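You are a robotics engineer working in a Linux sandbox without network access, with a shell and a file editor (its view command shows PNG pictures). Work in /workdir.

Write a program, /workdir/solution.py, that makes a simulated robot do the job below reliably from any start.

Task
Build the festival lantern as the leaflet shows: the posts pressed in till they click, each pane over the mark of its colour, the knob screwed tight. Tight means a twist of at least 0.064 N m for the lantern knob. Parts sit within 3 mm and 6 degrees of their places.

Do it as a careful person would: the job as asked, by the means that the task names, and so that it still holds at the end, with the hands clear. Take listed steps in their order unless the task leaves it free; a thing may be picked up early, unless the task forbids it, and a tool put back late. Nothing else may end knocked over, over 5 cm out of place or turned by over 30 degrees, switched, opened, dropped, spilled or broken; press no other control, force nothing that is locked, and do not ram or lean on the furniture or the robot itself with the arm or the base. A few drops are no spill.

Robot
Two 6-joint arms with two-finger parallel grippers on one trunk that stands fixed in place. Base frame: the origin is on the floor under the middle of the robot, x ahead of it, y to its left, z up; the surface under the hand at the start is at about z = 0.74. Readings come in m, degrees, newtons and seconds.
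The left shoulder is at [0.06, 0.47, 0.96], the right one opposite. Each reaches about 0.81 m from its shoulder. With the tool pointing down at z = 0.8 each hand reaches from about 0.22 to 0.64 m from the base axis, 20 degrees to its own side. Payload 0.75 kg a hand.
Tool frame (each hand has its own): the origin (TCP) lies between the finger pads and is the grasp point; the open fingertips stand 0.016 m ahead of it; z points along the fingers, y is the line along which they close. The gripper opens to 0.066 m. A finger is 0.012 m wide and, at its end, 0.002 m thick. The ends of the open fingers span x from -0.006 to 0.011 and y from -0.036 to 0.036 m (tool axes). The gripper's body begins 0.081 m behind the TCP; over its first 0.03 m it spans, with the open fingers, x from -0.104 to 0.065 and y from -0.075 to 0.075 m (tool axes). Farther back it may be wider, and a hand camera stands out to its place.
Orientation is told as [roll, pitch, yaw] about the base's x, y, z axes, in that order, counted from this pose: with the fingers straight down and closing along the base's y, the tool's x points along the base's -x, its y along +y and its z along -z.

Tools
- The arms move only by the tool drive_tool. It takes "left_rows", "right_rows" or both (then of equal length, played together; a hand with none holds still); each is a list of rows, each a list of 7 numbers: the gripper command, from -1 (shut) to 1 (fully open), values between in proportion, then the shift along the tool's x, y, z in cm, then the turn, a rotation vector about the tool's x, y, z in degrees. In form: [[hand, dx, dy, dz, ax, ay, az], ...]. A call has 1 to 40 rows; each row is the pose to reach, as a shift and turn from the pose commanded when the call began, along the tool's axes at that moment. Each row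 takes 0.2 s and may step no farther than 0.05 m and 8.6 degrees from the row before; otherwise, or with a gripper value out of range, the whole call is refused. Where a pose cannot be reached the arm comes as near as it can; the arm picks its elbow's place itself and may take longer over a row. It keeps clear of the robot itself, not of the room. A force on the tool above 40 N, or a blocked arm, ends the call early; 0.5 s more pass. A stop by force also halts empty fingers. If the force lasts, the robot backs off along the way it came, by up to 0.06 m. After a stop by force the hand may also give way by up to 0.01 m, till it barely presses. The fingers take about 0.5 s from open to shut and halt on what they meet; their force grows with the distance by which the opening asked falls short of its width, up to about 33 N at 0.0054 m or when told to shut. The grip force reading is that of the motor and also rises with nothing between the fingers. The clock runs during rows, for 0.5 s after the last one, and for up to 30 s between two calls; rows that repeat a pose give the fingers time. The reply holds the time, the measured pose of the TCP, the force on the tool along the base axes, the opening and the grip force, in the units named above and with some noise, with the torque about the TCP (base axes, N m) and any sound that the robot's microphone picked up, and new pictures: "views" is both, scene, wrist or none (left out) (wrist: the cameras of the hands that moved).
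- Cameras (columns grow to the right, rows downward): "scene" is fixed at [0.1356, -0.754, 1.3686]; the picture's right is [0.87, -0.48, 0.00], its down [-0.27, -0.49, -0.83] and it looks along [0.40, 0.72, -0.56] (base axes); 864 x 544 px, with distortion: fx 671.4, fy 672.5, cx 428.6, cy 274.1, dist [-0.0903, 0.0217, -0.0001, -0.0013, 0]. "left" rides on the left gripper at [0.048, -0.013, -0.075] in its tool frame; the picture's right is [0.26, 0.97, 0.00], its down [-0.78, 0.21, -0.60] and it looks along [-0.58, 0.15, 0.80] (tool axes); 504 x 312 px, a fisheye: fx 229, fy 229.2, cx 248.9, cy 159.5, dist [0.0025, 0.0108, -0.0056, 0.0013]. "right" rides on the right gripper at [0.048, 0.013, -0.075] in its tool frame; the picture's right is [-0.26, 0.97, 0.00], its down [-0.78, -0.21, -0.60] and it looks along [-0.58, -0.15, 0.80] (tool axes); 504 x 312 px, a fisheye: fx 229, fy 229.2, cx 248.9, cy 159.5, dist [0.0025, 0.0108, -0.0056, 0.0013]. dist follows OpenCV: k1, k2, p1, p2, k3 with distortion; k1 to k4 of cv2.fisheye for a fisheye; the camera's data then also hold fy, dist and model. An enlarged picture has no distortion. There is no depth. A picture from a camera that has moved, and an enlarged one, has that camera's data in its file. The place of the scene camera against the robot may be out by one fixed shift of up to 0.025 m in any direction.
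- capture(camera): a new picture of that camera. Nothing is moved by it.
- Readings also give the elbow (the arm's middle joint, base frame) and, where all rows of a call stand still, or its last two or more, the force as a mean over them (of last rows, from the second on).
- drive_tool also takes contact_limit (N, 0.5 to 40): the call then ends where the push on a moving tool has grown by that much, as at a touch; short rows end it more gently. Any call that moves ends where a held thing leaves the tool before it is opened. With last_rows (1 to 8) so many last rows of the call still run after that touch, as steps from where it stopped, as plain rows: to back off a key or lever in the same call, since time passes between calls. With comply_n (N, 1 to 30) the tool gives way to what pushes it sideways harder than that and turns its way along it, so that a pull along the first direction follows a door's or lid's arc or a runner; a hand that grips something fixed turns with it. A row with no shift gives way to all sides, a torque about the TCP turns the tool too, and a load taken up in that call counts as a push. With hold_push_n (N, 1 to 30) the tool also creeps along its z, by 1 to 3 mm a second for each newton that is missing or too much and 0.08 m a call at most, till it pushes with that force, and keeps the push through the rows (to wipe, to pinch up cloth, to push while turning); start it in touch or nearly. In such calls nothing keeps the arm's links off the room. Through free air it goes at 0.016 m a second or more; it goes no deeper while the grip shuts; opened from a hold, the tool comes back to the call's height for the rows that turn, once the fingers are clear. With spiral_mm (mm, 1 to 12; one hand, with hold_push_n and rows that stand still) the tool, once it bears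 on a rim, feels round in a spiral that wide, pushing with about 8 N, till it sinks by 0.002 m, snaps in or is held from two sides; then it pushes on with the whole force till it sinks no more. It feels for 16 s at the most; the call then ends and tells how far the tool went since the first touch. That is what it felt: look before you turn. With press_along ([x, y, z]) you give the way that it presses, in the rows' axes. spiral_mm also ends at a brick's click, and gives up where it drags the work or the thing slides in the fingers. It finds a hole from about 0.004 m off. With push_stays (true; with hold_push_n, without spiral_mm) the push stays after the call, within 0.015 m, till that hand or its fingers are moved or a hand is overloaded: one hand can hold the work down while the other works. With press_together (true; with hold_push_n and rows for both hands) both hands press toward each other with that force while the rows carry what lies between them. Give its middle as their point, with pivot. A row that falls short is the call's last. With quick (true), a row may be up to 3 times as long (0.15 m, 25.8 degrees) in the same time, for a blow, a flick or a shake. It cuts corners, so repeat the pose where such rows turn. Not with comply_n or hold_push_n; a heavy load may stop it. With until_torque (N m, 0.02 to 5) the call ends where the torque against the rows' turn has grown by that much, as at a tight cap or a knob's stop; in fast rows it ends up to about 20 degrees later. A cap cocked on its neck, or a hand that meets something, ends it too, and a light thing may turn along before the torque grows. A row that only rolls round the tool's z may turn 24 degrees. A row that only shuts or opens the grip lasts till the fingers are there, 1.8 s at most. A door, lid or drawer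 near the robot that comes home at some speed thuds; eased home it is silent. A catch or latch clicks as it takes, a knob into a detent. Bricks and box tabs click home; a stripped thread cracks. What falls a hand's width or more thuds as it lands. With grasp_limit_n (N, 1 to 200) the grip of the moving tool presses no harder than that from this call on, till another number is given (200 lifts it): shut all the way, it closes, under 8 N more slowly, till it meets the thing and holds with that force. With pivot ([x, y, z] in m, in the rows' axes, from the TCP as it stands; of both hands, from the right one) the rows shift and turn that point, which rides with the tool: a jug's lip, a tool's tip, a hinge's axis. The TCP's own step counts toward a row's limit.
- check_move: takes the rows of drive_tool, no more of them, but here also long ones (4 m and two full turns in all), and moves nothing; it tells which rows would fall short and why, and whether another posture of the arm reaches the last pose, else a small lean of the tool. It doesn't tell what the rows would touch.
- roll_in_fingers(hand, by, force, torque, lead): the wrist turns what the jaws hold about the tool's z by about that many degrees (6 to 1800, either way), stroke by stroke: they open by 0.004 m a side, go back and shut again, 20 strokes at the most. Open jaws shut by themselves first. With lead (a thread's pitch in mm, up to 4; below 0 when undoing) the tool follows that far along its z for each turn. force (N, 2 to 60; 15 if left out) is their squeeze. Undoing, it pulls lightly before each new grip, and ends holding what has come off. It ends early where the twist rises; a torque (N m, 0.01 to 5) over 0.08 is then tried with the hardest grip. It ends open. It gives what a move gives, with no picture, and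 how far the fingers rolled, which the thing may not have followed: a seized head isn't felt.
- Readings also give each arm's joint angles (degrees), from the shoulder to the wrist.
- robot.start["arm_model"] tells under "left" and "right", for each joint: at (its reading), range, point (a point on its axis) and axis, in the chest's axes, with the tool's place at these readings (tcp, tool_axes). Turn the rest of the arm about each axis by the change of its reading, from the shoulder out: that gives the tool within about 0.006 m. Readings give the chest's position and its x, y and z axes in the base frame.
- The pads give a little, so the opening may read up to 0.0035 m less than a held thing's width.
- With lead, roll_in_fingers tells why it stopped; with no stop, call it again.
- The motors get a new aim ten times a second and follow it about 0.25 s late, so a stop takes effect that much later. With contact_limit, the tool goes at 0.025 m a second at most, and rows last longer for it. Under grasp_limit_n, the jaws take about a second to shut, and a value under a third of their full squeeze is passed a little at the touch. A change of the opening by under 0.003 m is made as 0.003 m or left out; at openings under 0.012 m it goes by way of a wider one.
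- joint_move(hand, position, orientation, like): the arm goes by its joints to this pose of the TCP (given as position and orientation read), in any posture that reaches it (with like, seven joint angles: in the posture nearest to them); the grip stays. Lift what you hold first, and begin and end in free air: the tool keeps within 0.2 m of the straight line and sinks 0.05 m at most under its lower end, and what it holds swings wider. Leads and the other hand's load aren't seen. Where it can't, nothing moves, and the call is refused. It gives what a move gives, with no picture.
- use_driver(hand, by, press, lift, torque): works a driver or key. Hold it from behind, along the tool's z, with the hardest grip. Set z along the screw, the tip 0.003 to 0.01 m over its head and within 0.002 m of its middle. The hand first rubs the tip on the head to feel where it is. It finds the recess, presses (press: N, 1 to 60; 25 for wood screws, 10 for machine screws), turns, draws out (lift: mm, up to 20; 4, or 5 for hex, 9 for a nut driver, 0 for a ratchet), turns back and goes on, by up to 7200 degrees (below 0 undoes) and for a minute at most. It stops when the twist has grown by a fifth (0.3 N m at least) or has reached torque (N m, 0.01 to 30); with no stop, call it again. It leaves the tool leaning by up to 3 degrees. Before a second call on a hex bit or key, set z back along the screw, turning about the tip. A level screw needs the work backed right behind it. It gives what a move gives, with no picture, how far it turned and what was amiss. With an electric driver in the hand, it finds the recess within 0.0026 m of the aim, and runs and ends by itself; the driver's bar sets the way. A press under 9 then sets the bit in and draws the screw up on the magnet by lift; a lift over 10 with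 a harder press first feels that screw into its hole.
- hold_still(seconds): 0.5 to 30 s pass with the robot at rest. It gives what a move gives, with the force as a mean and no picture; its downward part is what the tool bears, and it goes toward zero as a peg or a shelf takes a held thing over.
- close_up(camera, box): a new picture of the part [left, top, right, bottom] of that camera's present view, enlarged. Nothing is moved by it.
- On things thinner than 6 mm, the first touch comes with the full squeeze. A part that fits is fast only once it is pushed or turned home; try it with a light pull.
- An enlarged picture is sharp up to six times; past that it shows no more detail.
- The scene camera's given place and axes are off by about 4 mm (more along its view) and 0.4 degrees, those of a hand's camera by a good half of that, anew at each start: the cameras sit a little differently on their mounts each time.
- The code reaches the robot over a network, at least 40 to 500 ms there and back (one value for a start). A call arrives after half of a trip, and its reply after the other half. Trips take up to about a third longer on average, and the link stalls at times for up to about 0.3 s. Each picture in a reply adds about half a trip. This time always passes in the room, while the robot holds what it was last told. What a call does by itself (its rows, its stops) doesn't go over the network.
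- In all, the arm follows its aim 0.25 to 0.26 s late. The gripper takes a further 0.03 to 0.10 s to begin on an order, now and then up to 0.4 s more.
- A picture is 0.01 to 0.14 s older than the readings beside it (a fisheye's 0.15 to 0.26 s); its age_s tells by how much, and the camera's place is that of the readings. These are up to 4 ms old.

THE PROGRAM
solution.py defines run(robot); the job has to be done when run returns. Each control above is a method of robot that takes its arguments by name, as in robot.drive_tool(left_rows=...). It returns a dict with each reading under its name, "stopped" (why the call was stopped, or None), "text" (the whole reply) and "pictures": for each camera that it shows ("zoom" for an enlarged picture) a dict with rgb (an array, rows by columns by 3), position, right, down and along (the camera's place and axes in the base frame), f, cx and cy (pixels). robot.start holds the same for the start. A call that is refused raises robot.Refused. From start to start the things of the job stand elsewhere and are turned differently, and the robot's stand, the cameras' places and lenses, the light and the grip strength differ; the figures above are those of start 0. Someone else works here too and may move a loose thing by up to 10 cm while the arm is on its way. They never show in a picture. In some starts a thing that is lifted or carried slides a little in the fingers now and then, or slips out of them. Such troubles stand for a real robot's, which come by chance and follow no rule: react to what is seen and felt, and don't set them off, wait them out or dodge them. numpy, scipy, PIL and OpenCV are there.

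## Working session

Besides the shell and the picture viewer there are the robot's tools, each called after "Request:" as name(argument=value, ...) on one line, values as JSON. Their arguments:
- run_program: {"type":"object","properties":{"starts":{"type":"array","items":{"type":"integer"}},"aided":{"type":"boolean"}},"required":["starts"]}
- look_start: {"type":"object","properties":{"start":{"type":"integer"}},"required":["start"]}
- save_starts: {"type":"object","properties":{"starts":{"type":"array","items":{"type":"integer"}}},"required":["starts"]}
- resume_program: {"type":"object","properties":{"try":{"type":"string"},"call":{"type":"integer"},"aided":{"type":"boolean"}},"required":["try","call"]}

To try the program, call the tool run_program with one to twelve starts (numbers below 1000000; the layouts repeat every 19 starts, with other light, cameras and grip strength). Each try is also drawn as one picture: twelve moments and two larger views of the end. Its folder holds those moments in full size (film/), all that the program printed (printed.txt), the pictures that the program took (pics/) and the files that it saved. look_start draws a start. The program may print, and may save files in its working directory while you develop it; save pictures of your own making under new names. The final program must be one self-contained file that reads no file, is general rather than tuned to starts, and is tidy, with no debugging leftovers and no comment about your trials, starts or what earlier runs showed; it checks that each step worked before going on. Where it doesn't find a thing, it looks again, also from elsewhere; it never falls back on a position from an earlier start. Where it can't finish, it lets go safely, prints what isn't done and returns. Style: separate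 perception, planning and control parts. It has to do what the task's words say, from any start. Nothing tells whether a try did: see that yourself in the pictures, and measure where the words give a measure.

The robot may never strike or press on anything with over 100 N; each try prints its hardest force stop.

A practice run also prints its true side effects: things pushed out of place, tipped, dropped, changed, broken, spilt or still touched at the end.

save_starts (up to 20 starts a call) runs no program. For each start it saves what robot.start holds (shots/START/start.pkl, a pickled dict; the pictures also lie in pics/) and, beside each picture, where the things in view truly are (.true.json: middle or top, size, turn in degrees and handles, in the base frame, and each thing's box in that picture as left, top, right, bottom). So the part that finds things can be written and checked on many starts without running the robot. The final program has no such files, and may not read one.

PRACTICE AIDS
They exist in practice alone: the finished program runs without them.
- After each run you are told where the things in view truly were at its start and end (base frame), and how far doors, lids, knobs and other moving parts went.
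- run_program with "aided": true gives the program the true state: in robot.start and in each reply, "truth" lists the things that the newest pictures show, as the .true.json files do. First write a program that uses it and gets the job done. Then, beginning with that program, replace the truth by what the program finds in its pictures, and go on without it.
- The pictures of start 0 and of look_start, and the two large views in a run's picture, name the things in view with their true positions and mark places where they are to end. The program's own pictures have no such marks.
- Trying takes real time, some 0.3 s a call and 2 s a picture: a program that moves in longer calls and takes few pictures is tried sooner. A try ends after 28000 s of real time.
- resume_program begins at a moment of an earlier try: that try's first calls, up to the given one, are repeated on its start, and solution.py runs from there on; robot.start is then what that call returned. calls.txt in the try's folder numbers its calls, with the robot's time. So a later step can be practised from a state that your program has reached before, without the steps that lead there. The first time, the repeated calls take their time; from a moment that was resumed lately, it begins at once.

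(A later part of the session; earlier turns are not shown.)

```bash
cd /workdir && ls dev dev/src && wc -l dev/src/* && diff -rq dev/src dev/src_037
```

```text
dev:
an1.py
an2.py
an3.py
an4.py
an5.py
an6.py
base_exp.py
build.sh
ck.py
e1.py
e2.py
e3.py
ed.py
final_038.py
fits.py
geo1.py
hooks.py
kin.py
lib.py
m1.py
m10.py
m11.py
m12.py
m13.py
m14.py
m15.py
m16.py
m17.py
m18.py
m19.py
m2.py
m20.py
m21.py
m22.py
m23.py
m24.py
m25.py
m26.py
m27.py
m28.py
m29.py
m3.py
m30.py
m31.py
m32.py
m33.py
m34.py
m35.py
m36.py
m37.py
m38.py
m39.py
m4.py
m40.py
m41.py
m42.py
m43.py
m44.py
m45.py
m46.py
m47.py
m48.py
m49.py
m5.py
m50.py
m51.py
m52.py
m53.py
m6.py
m60.py
m61.py
m62.py
m7.py
m8.py
m9.py
mont.py
plot.py
q_base.py
resume.sh
sol.py
sol_old.py
src
src_027
src_030
src_034
src_035
src_036
src_037
src_fallen
t_base.py
t_cal.py
t_fing.py
t_free.py
t_leaf.py
t_leaf2.py
t_leaf3.py
t_leaf4.py
t_spot.py
tr.sh
unused.py
x1.py
x2.py
x3.py
x4.py
x_common.py
x_drop.py
x_drop2.py
x_drop3.py
x_drop4.py
x_knob.py
x_old.py
x_play.py
x_topple.py

dev/src:
a_geometry.py
b_shapes.py
c_vision.py
d_chain.py
e_world.py
f_arm.py
g_look.py
h_job.py
   175 dev/src/a_geometry.py
   326 dev/src/b_shapes.py
   325 dev/src/c_vision.py
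   185 dev/src/d_chain.py
   412 dev/src/e_world.py
   251 dev/src/f_arm.py
   254 dev/src/g_look.py
   542 dev/src/h_job.py
  2470 total
Files dev/src/b_shapes.py and dev/src_037/b_shapes.py differ
Files dev/src/e_world.py and dev/src_037/e_world.py differ
Files dev/src/g_look.py and dev/src_037/g_look.py differ
Files dev/src/h_job.py and dev/src_037/h_job.py differ
```

```bash
cd /workdir && cat dev/src/f_arm.py
```

```text
# ======================================================================================
# Control
# ======================================================================================

STIFFNESS = np.array([250.0, 320.0, 180.0, 60.0, 135.0, 60.0])     # N m for each radian
PLAY = np.array([0.12, 0.7, 0.4, 0.25, 0.3, 0.2]) * DEG            # how far friction lets a joint trail
WAIST, SHOULDER, ELBOW, WRIST, ROLL = 0, 1, 2, 4, 5
ROLL_END = 165 * DEG


class Arm:
    """Drives one arm in joint space, making up for the sag and the friction of its joints."""

    def __init__(self, robot, side):
        self.robot, self.side = robot, side
        self.chain = Chain(robot.start, side)
        self.lens = Lens(robot.start["pictures"][side])
        sag = np.array([0.0, 1.1, 0.45, 0.0, 0.0, 0.0]) * DEG
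        self.lag = np.array([sag - PLAY, sag + PLAY])     # angle less command, when turning up and down
        self.wrist_lag = -0.15 * DEG                      # the same after the wrist has taken a run-up
        self.roll_sense = np.sign(self.chain.axes[ROLL] @ self.chain.tool[:3, 2])
        self.grip, self.clicks = 1.0, 0
        self.absorb(robot.start)
        self.cast_off()

    def absorb(self, reply):
        """Takes over the readings of a reply."""
        def reading(name):
            return np.array(reply[f"{self.side}_{name}"], float)

        rotation = Rotation.from_euler("xyz", reading("orientation"), degrees=True).as_matrix() @ FINGERS_DOWN
        self.measured = frame(rotation, reading("position"))
        self.q = self.chain.sharpen(reading("joint angles")[JOINTS] * DEG, self.measured, 0.03 * DEG)
        self.opening, self.thrust = float(reading("gripper_width")), reading("force")[2]
        self.clicks += any(sound in str(reply.get("heard")) for sound in ("snap", "click"))
        self.reply = reply

    @property
    def pose(self):
        return self.chain.pose(self.q)

    def anchor(self):
        """Makes a short joint move, after which the commanded pose is known exactly."""
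        like = self.reply[f"{self.side}_joint angles"]
        for step in [(0, 0, 0.015), (0, 0, 0), (0.02, 0, 0), (0, 0, -0.01), (0.02, 0, -0.01)]:
            target = shift(*step) @ self.measured
            angles = Rotation.from_matrix(target[:3, :3] @ FINGERS_DOWN).as_euler("xyz", degrees=True)
            try:
                self.absorb(self.robot.joint_move(hand=self.side, position=target[:3, 3].tolist(),
                                                  orientation=angles.tolist(), like=like))
            except self.robot.Refused:
                continue
            aim = self.chain.read_joints(target, self.q)
            if aim is not None:
                self.aim, self.anchored = aim, True
                return
        self.cast_off()

    def cast_off(self):
        """Guesses the commands, at the start and after a stop."""
        self.aim, self.anchored = self.q - self.lag.mean(0), False

    def play(self, rows, aim, **options):
        """Sends rows that end at these commanded joint angles. Returns why the arm was stopped, or None."""
        rows = [[self.grip, *map(float, row)] for row in rows]
        reply = self.robot.drive_tool(**{f"{self.side}_rows": rows}, **options)
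        self.absorb(reply)
        self.aim = aim
        stopped = reply["stopped"] or next((text for name, text in reply.items() if "out of reach" in name), None)
        if stopped:
            self.cast_off()
        return stopped

    def drive(self, aims):
        """Goes through commanded joint angles, one row for each or more."""
        steps, last = [], self.aim
        for aim in aims:
            move = gap(self.chain.read_pose(last), self.chain.read_pose(aim))
            count = int(np.ceil(max(norm(move[:3]) / 0.045, norm(move[3:]) / (7.8 * DEG), 1)))
            steps += [last + (aim - last) * (i + 1) / count for i in range(count)]
            last = aim
        while steps:
            origin = inv(self.chain.read_pose(self.aim))
            moves = (untwist(origin @ self.chain.read_pose(aim)) for aim in steps[:40])
            rows = [np.r_[move[:3] * 100, move[3:] / DEG]
                    for move in itertools.takewhile(lambda move: norm(move[3:]) < 165 * DEG, moves)]
            stopped = self.play(rows, steps[len(rows) - 1])
            if stopped:
                raise Upset(stopped)
            steps = steps[len(rows):]

    def roll(self, angle, step, **options):
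        """Turns the last joint alone to an angle. Returns why the arm was stopped, or None."""
        turns = np.linspace(0, angle - self.aim[ROLL], int(abs(angle - self.aim[ROLL]) / step) + 2)[1:]
        rows = [(0, 0, 0, 0, 0, self.roll_sense * part / DEG) for part in turns]
        return self.play(rows, np.r_[self.aim[:ROLL], angle], **options)

    def travel(self, path):
        """Goes briskly along a path of joint angles, to within a few millimetres."""
        self.drive([q - self.lag.mean(0) for q in path])

    def creep(self, path, free=True):
        """Goes slowly along a path, each command leading its joint by the lag that was last seen.

        free tells that nothing is touched on the way, so that the lag can be learnt from it.
        """
        aims, aim, turned, sense = [], self.aim, self.q, np.zeros(6)
        for q in path:
            moving = np.abs(q - turned) > 0.03 * DEG
            sense, turned = np.where(moving, np.sign(q - turned), sense), np.where(moving, q, turned)
            aim = np.select([sense > 0, sense < 0], q - self.lag, aim)
            aims.append(aim)
        self.drive(aims + aims[-1:])
        if free and self.anchored:
            miss = np.clip(self.q - path[-1], -0.5 * DEG, 0.5 * DEG)
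            self.lag += miss * np.array([sense > 0, sense < 0]) * np.where(miss * sense < 0, 0.8, 0.5)

    def slide(self, target, step=5 * MM, **options):
        """Creeps straight to a pose."""
        path = self.chain.line(self.q, target, step)
        if path is None:
            raise Upset(f"the {self.side} hand cannot reach on")
        self.creep(path, **options)

    def rise(self, height, step=8 * MM, **options):
        """Goes straight up or, where that is out of reach, up and back toward the shoulder."""
        inward = unit((self.chain.shoulder - self.pose[:3, 3]) * [1, 1, 0])
        targets = [frame(position=(UP + inward * back) * height) @ self.pose for back in (0, 0.15, 0.3, 0.5, 0.8)]
        self.slide(next((one for one in targets if self.chain.line(self.q, one, step)), targets[0]), step, **options)

    def drag(self, poses):
        """Draws a load through these poses as far as they can be reached, and makes up for what the arm trails."""
        path = [self.q]
        for pose in poses:
            q = self.chain.joints(pose, path[-1])
            if q is None:
                break
            path.append(q)
        self.creep(path, free=False)
        self.drive([self.aim + (path[-1] - self.q) * share for share in (0.3, 0.6, 0.9, 0.9)])

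    def eased_aim(self):
        """Commands at which the joints rest in the middle of their play."""
        return self.aim + np.clip(self.q - self.lag.mean(0) - self.aim, -PLAY, PLAY)

    def steps_to(self, tip, goal):
        """The turns of waist, shoulder and wrist that bring the tip, a point of the tool, to a goal."""
        joints, q = [WAIST, SHOULDER, WRIST], self.q.copy()
        for _ in range(2):
            point = apply(self.chain.pose(q), tip)
            q[joints] += np.linalg.solve(self.chain.jacobian(q, point)[:3, joints], goal - point)
        return q - self.q

    def settle(self, tip, goal, tolerance=0.6 * MM, tries=10):
        """Sets waist and wrist so that the shoulder alone would take the tip to the goal. Returns the miss.

        The other joints rest, since they move in jerks. The wrist does so too, unless it takes a run-up.
        """
        aim = self.eased_aim()
        for attempt in range(tries + 1):
            steps = self.steps_to(tip, goal)
            misses = np.abs(steps) * norm(self.chain.jacobian(self.q, apply(self.pose, tip))[:2], axis=0)
            miss = np.hypot(misses[WAIST], misses[WRIST])
            if miss < tolerance * (1 + 0.08 * attempt) or attempt == tries:
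                return miss
            wanted, aims = self.q + steps, []
            waist, wrist = misses[[WAIST, WRIST]] > 0.6 * tolerance
            sense = int(steps[WAIST] < 0)
            if waist:
                aim[WAIST] = wanted[WAIST] - self.lag[sense, WAIST]
            if wrist:
                aim[WRIST] = wanted[WRIST] - self.wrist_lag
                aims = [aim - 0.9 * DEG * (np.arange(6) == WRIST)] * 2
            self.drive(aims + [aim.copy()])
            error = np.clip(self.q - wanted, -0.3 * DEG, 0.3 * DEG)
            self.lag[sense, WAIST] += 0.45 * error[WAIST] * waist
            self.wrist_lag += 0.35 * error[WRIST] * wrist

    def sink(self, tip, goal):
        """Takes the tip to the goal's height by the shoulder alone."""
        step = self.steps_to(tip, goal)[SHOULDER]
        aim = self.eased_aim()
        first, last = aim[SHOULDER], self.q[SHOULDER] + step - self.lag[int(step < 0), SHOULDER]
        self.drive([np.where(np.arange(6) == SHOULDER, angle, aim) for angle in [*np.linspace(first, last, 6), last]])

    def dip(self, target, tip, step=2 * MM, **options):
        """Creeps a short way to a pose with the elbow at rest, since the elbow moves in jerks."""
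        start, path = apply(self.pose, tip), [self.q]
        way = apply(target, tip) - start
        count = int(norm(way) / step) + 1
        for left in np.arange(count - 1, -1, -1) / count:
            path.append(self.chain.nudge(path[-1], shift(z=-way[2] * left) @ target, tip, [ELBOW]))
        self.creep(path[1:], **options)

    def bear_down(self, tip, force, start):
        """Adds to the commands at the start what makes the tip push straight down with a force."""
        aim = start - self.chain.jacobian(self.q, apply(self.pose, tip))[2] * force / STIFFNESS
        self.drive([self.aim + (aim - self.aim) * share for share in (0.25, 0.5, 0.75, 1, 1)])

    def press(self, tip, force):
        self.bear_down(tip, force, self.eased_aim())
        self.relax()

    def screw(self, force, torque, step):
        """Bears down and rolls on as far as the wrist can. Tells whether the twist reached the torque."""
        self.bear_down(np.zeros(3), force, self.eased_aim())
        stopped = self.roll(min(ROLL_END, self.aim[ROLL] + 39 * step), step, until_torque=torque)
        if stopped and "torque" not in stopped:
            raise Upset(stopped)
        self.relax()
        return bool(stopped)

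    def relax(self):
        aim = self.q - self.lag.mean(0)
        self.drive([(self.aim + aim) / 2, aim])

    def set_opening(self, opening):
        self.grip = float(np.clip(2 * opening / FULL_OPENING - 1, -1, 1))

    def move_fingers(self, opening):
        self.set_opening(opening)
        self.drive([self.aim] * 2)

    def grips(self, width):
        """Whether the fingers are shut on something of about this width."""
        return self.grip < -0.99 and max(width - 3.5 * MM, 0.25 * width) < self.opening < width + 1.3 * MM

    def fingers(self, pose=None, opening=None):
        """The two fingers as shapes with their poses."""
        pose = self.pose if pose is None else pose
        half = (self.opening if opening is None else opening) / 2
        return [(FINGERS[0], pose @ shift(y=half)), (FINGERS[1], pose @ shift(y=-half))]

    def as_picture(self, data):
        self.q = self.chain.sharpen(self.q, camera_pose(data) @ inv(self.chain.given_mount), 0.005 * DEG)
        picture = Picture(data, self.pose @ self.chain.mount, self.fingers())
        picture.chain, picture.q = self.chain, self.q
        return picture

    def capture(self):
        return self.as_picture(self.robot.capture(camera=self.side)["pictures"][self.side])

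    def close_up(self, points, border=4):
        """An enlarged picture of the part of the view in which these points lie."""
        pixels = self.lens.project(apply(inv(self.pose @ self.chain.mount), points))
        low = np.clip(pixels.min(0) - border, 0, self.lens.size - 30)
        high = np.clip(pixels.max(0) + border, low + 30, self.lens.size)
        reply = self.robot.close_up(camera=self.side, box=[int(v) for v in (*low, *high)])
        return self.as_picture(reply["pictures"]["zoom"])
```

```bash
cd /workdir && cat dev/src/h_job.py | head -330
```

```text
# ======================================================================================
# The job
# ======================================================================================

MOST_SETBACKS = 5              # in one step
HOVER = 5 * MM
KNOB_TORQUE = 0.11
MOST_TURN = 100 * DEG          # by which the lantern is turned in one haul
PRESS_FORCES = (7, 13, 18, 23, 27, 31)
CLICK_TRAVEL = 1 * MM          # by which a post sinks as it clicks
SLIDES = np.array([-15, -12, -9, -6, -3, 3, 6]) * MM           # how a part may have slid in the fingers
# By how many millimetres and degrees a held part may be off, at the first look and at the second.
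LEEWAYS = [((1.5, 0.7, 2), (1, 2, 2)), ((4, 1, 6), (2, 6, 4))]
PANE_LEEWAYS = [((1.5, 0.4, 2), (0.3, 2, 0.5)), ((4, 0.4, 6), (0.3, 6, 0.5))]
# Where a seat is tried, one time after the other: away from the shoulder and to the side.
MISSES = np.array([(0, 0, 0), (-0.7, 0, 0), (1.3, 0, 0), (-2, 0, 0), (0, 1.5, 0), (0, -1.5, 0)]) * MM


class Job:
    """The steps of the leaflet."""

    def __init__(self, robot):
        self.robot, self.world = robot, World()
        self.arms = {side: Arm(robot, side) for side in ("left", "right")}
        self.look = Lookout(self.arms, self.world)
        self.base, self.tray, self.rack, self.candle, self.ring, self.dome, self.knob = (
            self.world.add(kind, NOWHERE) for kind in ("base", "tray", "rack", "candle", "ring", "dome", "knob"))
        for kind, y, z, yaw in (("post", 0, 0.019, 30 * DEG), ("pane", 0.12, TRAY_FLOOR, 90 * DEG)):
            for k in range(6):
                self.world.add(kind, upright((RACK_PITCH * k, y, z), yaw), self.rack)
        self.steps = [
            ("looking over the table", self.survey),
            ("drawing the base near", self.fetch_base),
            ("the candle", self.set_candle),
            *[("a post", self.set_post), ("pressing a post in", self.press_post)] * 6,
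            *[("a pane", self.set_pane)] * 6,
            ("the ring", self.set_ring),
            ("the dome", self.set_dome),
            ("the knob", self.set_knob),
            ("screwing the knob tight", self.tighten_knob),
            ("clearing the hands", self.clear_hands),
        ]
        self.side, self.place = "right", None          # the arm at work, and where the lantern is to stand
        self.first_bay, self.front = None, None        # the bay that is filled first, and the one that is to face left
        self.part, self.seat = None, None              # the part that is being put in, and where
        self.last_post, self.clicks = None, 0          # the last post, and the clicks that were heard before it

    # ---- getting ready

    def survey(self):
        for arm in self.arms.values():
            arm.anchor()
        right = self.look.call("right")
        self.look.find_base(right, self.base)
        self.look.calibrate(right, self.base)
        left = self.look.call("left")
        self.look.calibrate(left, self.base)
        self.look.find_rack(left, self.rack)
        self.look.read_colours(left, self.rack)
        loose = [self.tray, self.ring, self.dome, self.candle, self.knob]
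        self.look.search(self.look.call("right"), loose)
        for thing in loose:
            thing.slot = thing.pose
        self.look.spot_leaflet(self.world.add("leaflet", NOWHERE))
        self.world.floor = TABLE

    def fetch_base(self):
        """Slides the base to where both arms reach it, with an orange mark toward the left arm."""
        left, right = self.arms["left"].chain, self.arms["right"].chain
        if self.place is None:
            foot = self.base.position - UP * BASE_HEIGHT
            self.place = choose_work_place(free_room(self.look.overview(), foot), foot, left, right)
        orange = [bay for bay, colour in enumerate(MARK_COLOURS) if colour == "orange"]
        self.front = self.first_bay = min(orange, key=lambda bay: abs(self.turn_to_face(bay)))
        self.arrange_lantern(7 * MM, 10 * DEG)
        self.look.placing += 1
        for arm in self.arms.values():
            if self.look.count_sightings(arm) < 4:
                self.look.calibrate(self.look.call(arm.side), self.base)

    def turn_to_face(self, bay):
        """The turn of the lantern that brings a bay round to the left arm."""
        facing = choose_facing(self.arms["left"].chain, self.place)
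        return wrap(facing - yaw_of(self.base.pose) - bearing(bay_pose(bay)[:3, 3]))

    def arrange_lantern(self, most_shift, most_turn):
        """Sees to it that the lantern stands in its place, with its front toward the left arm."""
        for _ in range(6):
            move = (self.place - self.base.position) * [1, 1, 0]
            angle = self.turn_to_face(self.front) if most_turn < np.pi else 0.0
            if norm(move) < most_shift and abs(angle) < most_turn:
                return
            angles = [angle] + [-angle] * int(abs(angle) > 160 * DEG)
            self.haul(move, np.clip(angles, -MOST_TURN, MOST_TURN))

    def haul(self, move, angles):
        """Slides the lantern over the table and turns it by one of the angles, or as much of the way as an arm can."""
        grips, handling = lantern_grips(self.world.on(self.base))
        clearance = Clearance(self.world, handling.opening, ignore=self.world.family(self.base))
        for share in (1, 0.6, 0.3):
            ways = {angle: haul_poses(self.base.pose, move * share, angle * share) for angle in angles}
            options = [(*choose_haul(arm.chain, clearance, grips, ways[angle]), arm.side, angle)
                       for arm in self.arms.values() if not self.world.on(arm) for angle in angles]
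            _, grip, side, angle = min(options, key=lambda option: option[0])
            if grip is not None:
                break
        else:
            raise Trouble("no hand can move the lantern")
        arm = self.call(side)
        self.grasp(arm, self.base, grip, handling.opening, 0.04)
        if arm.grips(handling.width):
            arm.drag([pose @ grip for pose in haul_poses(self.base.pose, move * share, angle * share)[1:]])
            moved = arm.pose @ inv(grip)
            self.base.put(upright((*moved[:2, 3], self.base.position[2]), yaw_of(moved)))
        self.release(arm, handling.opening, 0.04)
        self.find_hauled_lantern(arm, shift(*apply(grip, PAD) * [1, 1, 0]), np.sign(angle))

    def find_hauled_lantern(self, arm, pivot, sense):
        """Measures the lantern after a haul, in which it may have lagged about the place where it was held."""
        picture, hauled = self.look.close_up(arm, self.base, 16), self.base.pose
        for lag in (2, 9, 16):
            self.base.put(hauled @ pivot @ upright((0, 0, 0), -sense * lag * DEG) @ inv(pivot))
            if self.look.measure(arm, self.base, spread_of((2, 2, 1), (0.3, 0.3, 2), pivot), picture):
                return
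        self.base.put(hauled)
        raise Upset("the lantern did not follow the hand")

    # ---- handling a part

    def call(self, side):
        self.side = side
        return self.look.call(side)

    def find_lantern(self, arm, spread=spread_of((2, 2, 0.7), (0.25, 0.25, 1.5))):
        """Measures the lantern from where the hand is. Returns the picture."""
        picture = self.look.close_up(arm, self.base)
        if not self.look.measure(arm, self.base, spread, picture):
            raise Upset("the lantern is not where it was")
        return picture

    def approach(self, arm, thing, grip, opening, rise):
        """Comes down to just over a grip, looking at the thing on the way. Returns the tool's pose at the grip."""
        arm.set_opening(opening)
        self.look.go(arm, arm.chain.joints(short_of(thing, grip, rise)))
        shifts = (2.5, 2.5, 2.5 if thing.holder is None and thing is not self.base else 1.2)
        spread = loose_spread(thing.kind, shifts, tilt=0.3 if thing is self.base else 3 if thing.toppled else 1.5)
        picture = self.look.close_up(arm, thing)
        if not self.look.measure(arm, thing, spread, picture):
            raise Upset(f"the {thing.kind} is not where it was")
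        if thing.colour and thing.holder is self.rack:
            if pane_colour(picture, thing.pose, self.world.scenery([thing])) not in (None, thing.colour):
                raise Upset("the pane has another colour")
        arm.slide(short_of(thing, grip, rise - 8 * MM))
        arm.slide(short_of(thing, grip, 8 * MM), 8 * MM)
        return thing.pose @ grip

    def close_in(self, arm, target):
        arm.settle(PAD, apply(target, PAD), 1 * MM, 4)
        arm.sink(PAD, apply(target, PAD))

    def grasp(self, arm, thing, grip, opening, rise):
        self.close_in(arm, self.approach(arm, thing, grip, opening, rise))
        arm.move_fingers(0)

    def pick_up(self, arm, thing, grip, lift):
        """Shuts the fingers on a part and lifts it."""
        arm.move_fingers(0)
        if not arm.grips(thing.handling.width):
            thing.failed_grips.append(arm.pose[:3, 1])
            self.release(arm, thing.handling.opening, rise_over(thing, grip))
            raise Upset(f"the fingers missed the {thing.kind}")
        thing.home = thing.pose
        thing.put(thing.pose, arm)
        thing.local = pinched(thing, grip)
        arm.slide(shift(z=lift) @ arm.pose, free=False)

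    def release(self, arm, opening, rise):
        arm.relax()
        arm.move_fingers(opening)
        arm.rise(rise)

    def stand_up(self, arm, thing):
        """Takes a toppled part with the hand aslant one way, and lets go of it with the hand aslant the other way."""
        grip, end = choose_righting(arm.chain, self.world, thing)
        if grip is None:
            raise Upset(f"the fingers cannot get at the toppled {thing.kind}")
        arm.slide(self.approach(arm, thing, grip, thing.handling.opening, RIGHTING_LIFT))
        self.pick_up(arm, thing, grip, RIGHTING_LIFT)
        self.look.go(arm, arm.chain.joints(shift(z=RIGHTING_LIFT) @ end))
        arm.slide(shift(z=12 * MM) @ end)
        arm.slide(end, free=False)
        thing.put(thing.pose)
        self.release(arm, thing.handling.opening, RIGHTING_LIFT)
        self.look.search(arm, [thing], [thing.position], toppled=True)

    def take(self, arm, thing, seat):
        handling = thing.handling
        for _ in range(3):
            if thing.toppled:
                self.stand_up(arm, thing)
        grip = choose_grip(arm.chain, self.world, thing, self.base.pose @ seat)
        if grip is None:
            raise Upset(f"the fingers cannot get at the {thing.kind}")
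        inside = norm((thing.position - self.base.position)[:2]) < 0.08
        self.close_in(arm, self.approach(arm, thing, grip, handling.opening, rise_over(thing, grip)))
        self.pick_up(arm, thing, grip, handling.lift)
        if inside:
            self.look.withdraw(arm)

    def measure_held(self, arm, thing):
        """Finds out how a part lies in the fingers."""
        if not arm.grips(thing.handling.width):
            raise Upset(f"the {thing.kind} has left the fingers")
        pad = inv(thing.local) @ shift(*PAD)
        picture = self.look.close_up(arm, thing, 14)
        for shifts, turns in PANE_LEEWAYS if thing.kind == "pane" else LEEWAYS:
            if self.look.measure(arm, thing, spread_of(shifts, turns, pad), picture, SLIDES):
                return
        raise Upset(f"the {thing.kind} is not in the fingers")

    def line_up(self, arm, thing, seat):
        """Brings a held part right over its seat. Returns the seat, turned as the part is."""
        handling = thing.handling
        clearance = Clearance(self.world, handling.opening, ignore=[thing])
        self.measure_held(arm, thing)
        pose = choose_seat(arm.chain, clearance, handling, self.base.pose @ seat, thing.local)[1]
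        if pose is None:
            raise Trouble(f"the seat of the {thing.kind} is out of reach")
        seat = inv(self.base.pose) @ pose

        def tool(height):
            return shift(z=handling.depth + height) @ self.base.pose @ seat @ inv(thing.local)

        self.look.go(arm, arm.chain.joints(tool(handling.watch)))
        picture = self.find_lantern(arm)
        if thing is self.knob:
            self.look.measure(arm, self.dome, spread_of((1.2, 1.2, 0.2), (0.2, 0.2, 0.05)), picture)
            seat[:2, 3] = self.dome.local[:2, 3]
        self.measure_held(arm, thing)
        arm.slide(tool(handling.watch - 4 * MM))
        arm.slide(tool(HOVER + 5 * MM * (thing.kind == "pane")), 3 * MM)
        return seat

    def enter(self, arm, thing, seat):
        """Leads a part's foot into the mouth of its seat. Tells whether it went in."""
        handling = thing.handling
        tip = apply(thing.local, handling.foot)
        mouth = apply(self.base.pose @ seat, handling.foot) + UP * handling.depth
        arm.settle(tip, mouth - UP * (0.3 if thing.kind == "post" else 1) * MM)
        for depth in (5, 8) if thing.kind == "post" else (3,):
            arm.sink(tip, mouth - UP * depth * MM)
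            if self.height(thing, seat) < handling.depth + (-2 if thing.kind == "post" else 5) * MM:
                return True
        return False

    def height(self, thing, seat):
        foot = thing.handling.foot
        return apply(thing.pose, foot)[2] - apply(self.base.pose @ seat, foot)[2]

    def is_down(self, arm, thing, seat, most):
        """Tells whether a held part is at most so high over its seat. One that seems higher may only have slid."""
        if self.height(thing, seat) > most:
            self.measure_held(arm, thing)
        return self.height(thing, seat) <= most

    def lower(self, arm, thing, seat):
        """Lowers a part all the way into its seat. Tells whether it got there."""
        handling = thing.handling
        tip, target = apply(thing.local, handling.foot), self.base.pose @ seat @ inv(thing.local)
        if not self.enter(arm, thing, seat):
            return False
        if thing.kind == "pane":
            arm.dip(shift(z=handling.depth - 15 * MM) @ target, tip, free=False)
            if self.height(thing, seat) > handling.depth - 7 * MM or arm.thrust > 9:
                return False
            arm.slide(shift(z=3 * MM) @ target, 4 * MM, free=False)
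            return self.is_down(arm, thing, seat, 12 * MM) and self.in_grooves(arm, thing, seat)
        arm.dip(shift(z=-1 * MM) @ target, tip, free=False)
        if thing.kind == "post" and not self.is_down(arm, thing, seat, 8 * MM):
            return False
        arm.press(tip, 10 if thing.kind == "post" else 3)
        return self.is_down(arm, thing, seat, 3 * MM)

    def in_grooves(self, arm, pane, seat):
        """Tells whether a pane that is still held stands between the middles of its two posts."""
        if not self.look.measure(arm, self.base, spread_of((3, 3, 1), (0.3, 0.3, 2))):
            return False
        corners = apply(inv(self.base.pose @ seat) @ pane.pose, [(-0.025, 0, 0.1), (0.025, 0, 0.1)])
        return np.abs(corners[:, 1]).max() < 4 * MM

    def sits_right(self, arm, thing, seat, picture=None):
        """Tells whether a part is seen in its seat. If it is, it counts as part of the lantern from now on."""
        before = thing.pose, thing.holder
        thing.put(self.base.pose @ seat, self.base)
        picture = picture or self.look.close_up(arm, thing)
        seen = self.look.measure(arm, thing, loose_spread(thing.kind, (1, 1, 2), 1.5, 1), picture)
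        seen = seen and (thing is not self.knob or looks_golden(picture, KNOB, thing.pose))
        miss = gap(self.base.pose @ seat, thing.pose)
        right = seen and norm(miss[:2]) < 3 * MM and abs(miss[2]) < 4 * MM and norm(miss[3:5]) < 4 * DEG
        thing.put(*((self.base.pose @ seat, self.base) if right else before))
        return right

    def check_seated(self, arm, thing, seat):
        if not self.sits_right(arm, thing, seat, self.find_lantern(arm)):
            raise Upset(f"the {thing.kind} does not sit right")

    def put_in(self, arm, thing):
        """Puts a held part in its seat and lets go of it."""
        handling = thing.handling
        for miss in MISSES:
            self.seat = seat = self.line_up(arm, thing, self.seat)
            aside = turn(UP * (bearing(self.base.position - arm.chain.shoulder) - yaw_of(self.base.pose))) @ miss
            if self.lower(arm, thing, shift(*aside) @ seat):
                break
            arm.rise(handling.depth + handling.watch - self.height(thing, seat), free=False)
        else:
            raise Trouble(f"the {thing.kind} does not go in")
        rise = rise_over(thing, inv(thing.local)) + 0.01
        thing.put(self.base.pose @ seat, self.base)
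        self.release(arm, handling.opening, rise)
        self.check_seated(arm, thing, seat)

    def mount(self, side, thing, seat):
        """Takes a part and puts it in its seat, which is given in the base's frame. Goes on where a setback left it."""
        if thing is not self.part:
            self.part, self.seat = thing, seat
        if thing.holder is not self.base:
            shoulder = self.arms[side].chain.shoulder
            farther = norm(self.base.position - shoulder) > norm(self.place + UP * BASE_HEIGHT - shoulder) + 0.015
            self.arrange_lantern(12 * MM if farther else np.inf, 16 * DEG if thing.kind == "pane" else np.inf)
```

```bash
cd /workdir && sed -n 330,545p dev/src/h_job.py
```

```text
            self.arrange_lantern(12 * MM if farther else np.inf, 16 * DEG if thing.kind == "pane" else np.inf)
            arm = self.call(side)
            if thing.holder is not arm:
                self.take(arm, thing, self.seat)
            self.put_in(arm, thing)
        self.part = None

    # ---- the parts

    def set_candle(self):
        self.mount("right", self.candle, shift(z=-RECESS))

    def set_post(self):
        """Puts the next post in the empty socket that is farthest from the left arm."""
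        if self.part is None:
            self.last_post, self.clicks = self.world.on(self.rack, "post")[0], self.count_clicks()
        taken = [post.local[:3, 3] for post in self.world.on(self.base, "post") if post is not self.last_post]
        empty = [seat for seat in map(socket_pose, range(6)) if all(norm(seat[:3, 3] - at) > 0.02 for at in taken)]
        shoulder = self.arms["left"].chain.shoulder
        self.mount("left", self.last_post, max(empty, key=lambda seat: norm((self.base.pose @ seat)[:3, 3] - shoulder)))

    def count_clicks(self):
        return sum(arm.clicks for arm in self.arms.values())

    def press_post(self):
        """Presses the last post till it clicks, with the fingertips round its pin and on its shoulder."""
        post, opening = self.last_post, 13 * MM
        seat, clearance = post.local, Clearance(self.world, opening, ignore=[post])
        home = self.count_clicks() > self.clicks
        for _ in range(3):
            if home:
                return
            options = [(*choose_touch(arm.chain, clearance, post, PIN_GRIPS), arm.side) for arm in self.arms.values()]
            _, grip, side = min(options, key=lambda option: option[0] + (option[2] != self.side))
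            if grip is None:
                raise Trouble("the post is out of reach")
            arm = self.call(side)
            self.grasp(arm, post, grip, opening, rise_over(post, grip))
            home = arm.grips(8 * MM) and self.press_home(arm, post, seat)
            self.release(arm, 30 * MM, rise_over(post, grip) + 0.01)
            self.check_seated(arm, post, seat)
        if not home:
            raise Trouble("the post does not click")

    def press_home(self, arm, post, seat):
        """Presses ever harder till the post clicks. Its peg has play, so the wrist turns back any twist on the way.

        Tells whether the click was heard or, after the hardest push, the post is seen to have sunk home.
        """
        start = arm.eased_aim()
        for force in PRESS_FORCES:
            twisted = wrap(yaw_of(post.local) - yaw_of(seat))
            if abs(twisted) > 1.2 * DEG:
                start[ROLL] += twisted * arm.roll_sense
            arm.bear_down(FINGERTIP, force, start)
            if self.count_clicks() > self.clicks:
                break
            if not self.look.measure(arm, post, loose_spread("post", 1.5, 2.5)):
                post.local = seat
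        arm.relax()
        return self.count_clicks() > self.clicks or seat[2, 3] - post.local[2, 3] > CLICK_TRAVEL / 2

    def set_pane(self):
        """Fills the three bays that face the left arm; then the lantern is turned half round for the other three."""
        count = sum(pane is not self.part for pane in self.world.on(self.base, "pane"))
        front = self.first_bay + 3 * (count // 3)
        bay = (front + (0, 1, -1)[count % 3]) % 6
        if count == 3 and self.part is None:
            self.front = front
            self.arrange_lantern(12 * MM, 12 * DEG)
        fitting = (pane for pane in self.world.on(self.rack, "pane") if pane.colour == MARK_COLOURS[bay])
        self.mount("left", self.part or next(fitting), bay_pose(bay))

    def set_ring(self):
        self.mount("right", self.ring, shift(z=POST_BODY))

    def set_dome(self):
        self.mount("right", self.dome, shift(z=POST_BODY + RING_HEIGHT - SPIGOT))

    def set_knob(self):
        self.mount("right", self.knob, self.dome.local @ shift(z=THREAD_TOP))

    def knob_gap(self, arm):
        """Measures how far the knob still stands over the dome's neck."""
        self.find_lantern(arm)
        self.knob.local[:2, 3] = self.dome.local[:2, 3]
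        picture = arm.close_up(apply(self.knob.pose, KNOB.corners), 25)
        if not self.look.measure(arm, self.knob, spread_of((1, 1, 1.5), (0.3, 0.3, 0.05)), picture):
            raise Upset("the knob is not on the dome")
        return self.knob.local[2, 3] - self.dome.local[2, 3] - NECK_TOP

    def tighten_knob(self):
        """Screws the knob on stroke by stroke. Bearing down keeps the dome from turning with it."""
        handling = self.knob.handling
        options = [(*choose_screwing(arm.chain, self.knob), arm.side) for arm in self.arms.values()]
        _, grip, side = min(options, key=lambda option: option[0] + (option[2] != self.side))
        if grip is None:
            raise Trouble("the knob is out of reach")
        arm = self.call(side)
        self.grasp(arm, self.knob, grip, handling.opening, rise_over(self.knob, grip))
        stops, force, least = 0, 9.0, np.inf
        for _ in range(16):
            if not arm.grips(handling.width):
                raise Upset("the fingers missed the knob")
            stops = stops + 1 if arm.screw(force, KNOB_TORQUE, (4 if stops else 15) * DEG) else 0
            arm.move_fingers(handling.opening)
            arm.roll(-ROLL_END, 22 * DEG)
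            space = self.knob_gap(arm)
            if stops > 1 and space < 2.8 * MM:
                return self.release(arm, handling.opening, rise_over(self.knob, grip))
            if not stops and space > least - 0.2 * MM:
                force = min(force + 1.5, 14)
            least = min(least, space)
            middle = (self.knob.pose @ grip)[:3, 3]
            arm.settle(np.zeros(3), middle, 1.2 * MM, 3)
            if abs(arm.pose[2, 3] - middle[2]) > 1.5 * MM:
                arm.sink(np.zeros(3), middle)
            arm.move_fingers(0)
        raise Trouble("the knob does not come tight")

    def clear_hands(self):
        for arm in self.arms.values():
            self.look.park(arm)

    # ---- setbacks

    def take_stock(self):
        """Lifts the hand that was at work, and finds the lantern and the part again."""
        arm, part = self.arms[self.side], self.part
        last = None if part is None else part.pose
        held = part is not None and part.holder in self.arms.values() and part.holder.grips(part.handling.width)
        if part is not None and not held and part.holder is not self.base:
            part.put(NOWHERE)
        if not self.world.on(arm) and arm.grip < -0.99:
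            arm.move_fingers(min(arm.opening + 0.02, FULL_OPENING))
        self.look.withdraw(arm, 0.03)
        if self.place is None:
            return
        self.look.view(arm, self.base.position, 0.3, 0, 10)
        if not self.look.measure(arm, self.base, spread_of((3, 3, 1), (0.3, 0.3, 3))):
            self.look.search(arm, [self.base], [self.base.position])
        if part is not None and not held:
            self.find_part(arm, part, last)

    def find_part(self, arm, part, last):
        """Looks for the part in its seat, and then where it came from."""
        if part.home is not None:
            middle = apply(self.base.pose @ self.seat, part.shape.corners.mean(0))
            votes = [self.sits_right(arm, part, self.seat) for _ in self.look.circle(arm, middle, 0.2)]
            if sum(votes) > len(votes) / 2:
                return
            part.put(NOWHERE)
        if part.kind in LOOSE_KINDS:
            self.look.search(arm, [self.tray], [self.tray.position])
            self.look.search(arm, [part], [last[:3, 3]], toppled=part.kind in RESTING_TILTS)
        else:
            self.look.find_in_rack(self.call("left"), self.rack, part)

    def work(self):
        """Takes the steps in their order. After a setback it takes stock and tries the step again."""
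        setbacks = 0
        while self.steps:
            try:
                if setbacks:
                    self.take_stock()
                self.steps[0][1]()
            except Upset:
                setbacks += 1
                if setbacks > MOST_SETBACKS:
                    raise
            else:
                self.steps.pop(0)
                setbacks = 0

    def set_down(self, arm, thing):
        """Lowers a held part to where it came from or, failing that, onto what is under it."""
        target = thing.home @ inv(thing.local)
        try:
            self.look.withdraw(arm)
            self.look.go(arm, arm.chain.joints(shift(z=thing.handling.lift) @ target))
        except Upset:
            clearance = self.look.clearance(arm)
            target = next(pose for pose in (shift(z=-drop * MM) @ arm.pose for drop in itertools.count(0, 2))
                          if clearance(pose) < 2 * MM)
        height = max(arm.pose[2, 3] - target[2, 3], 0)
        for left in np.linspace(height, 0, int(height / (8 * MM)) + 2)[1:]:
            arm.slide(shift(z=left) @ target, 3 * MM, free=False)
            if arm.pose[2, 3] - target[2, 3] > left + 3 * MM:
                return

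    def give_up(self):
        """Sets down what is held, opens the hands and takes them out of the way."""
        for arm in sorted(self.arms.values(), key=lambda arm: arm.side != self.side):
            for thing in self.world.on(arm):
                with contextlib.suppress(Trouble, self.robot.Refused):
                    self.set_down(arm, thing)
                thing.put(thing.pose)
            with contextlib.suppress(Trouble, self.robot.Refused):
                arm.move_fingers(min(arm.opening + 0.02, FULL_OPENING))
                self.look.withdraw(arm, 0.03)
                self.look.park(arm)


def run(robot):
    job = Job(robot)
    try:
        job.work()
    except Exception as trouble:
        print(f"Stopped at {job.steps[0][0]}: {trouble}.")
        print("Not done:", ", ".join(name for name, _ in job.steps))
        job.give_up()
    else:
        print("The lantern is built and its knob is tight.")
```

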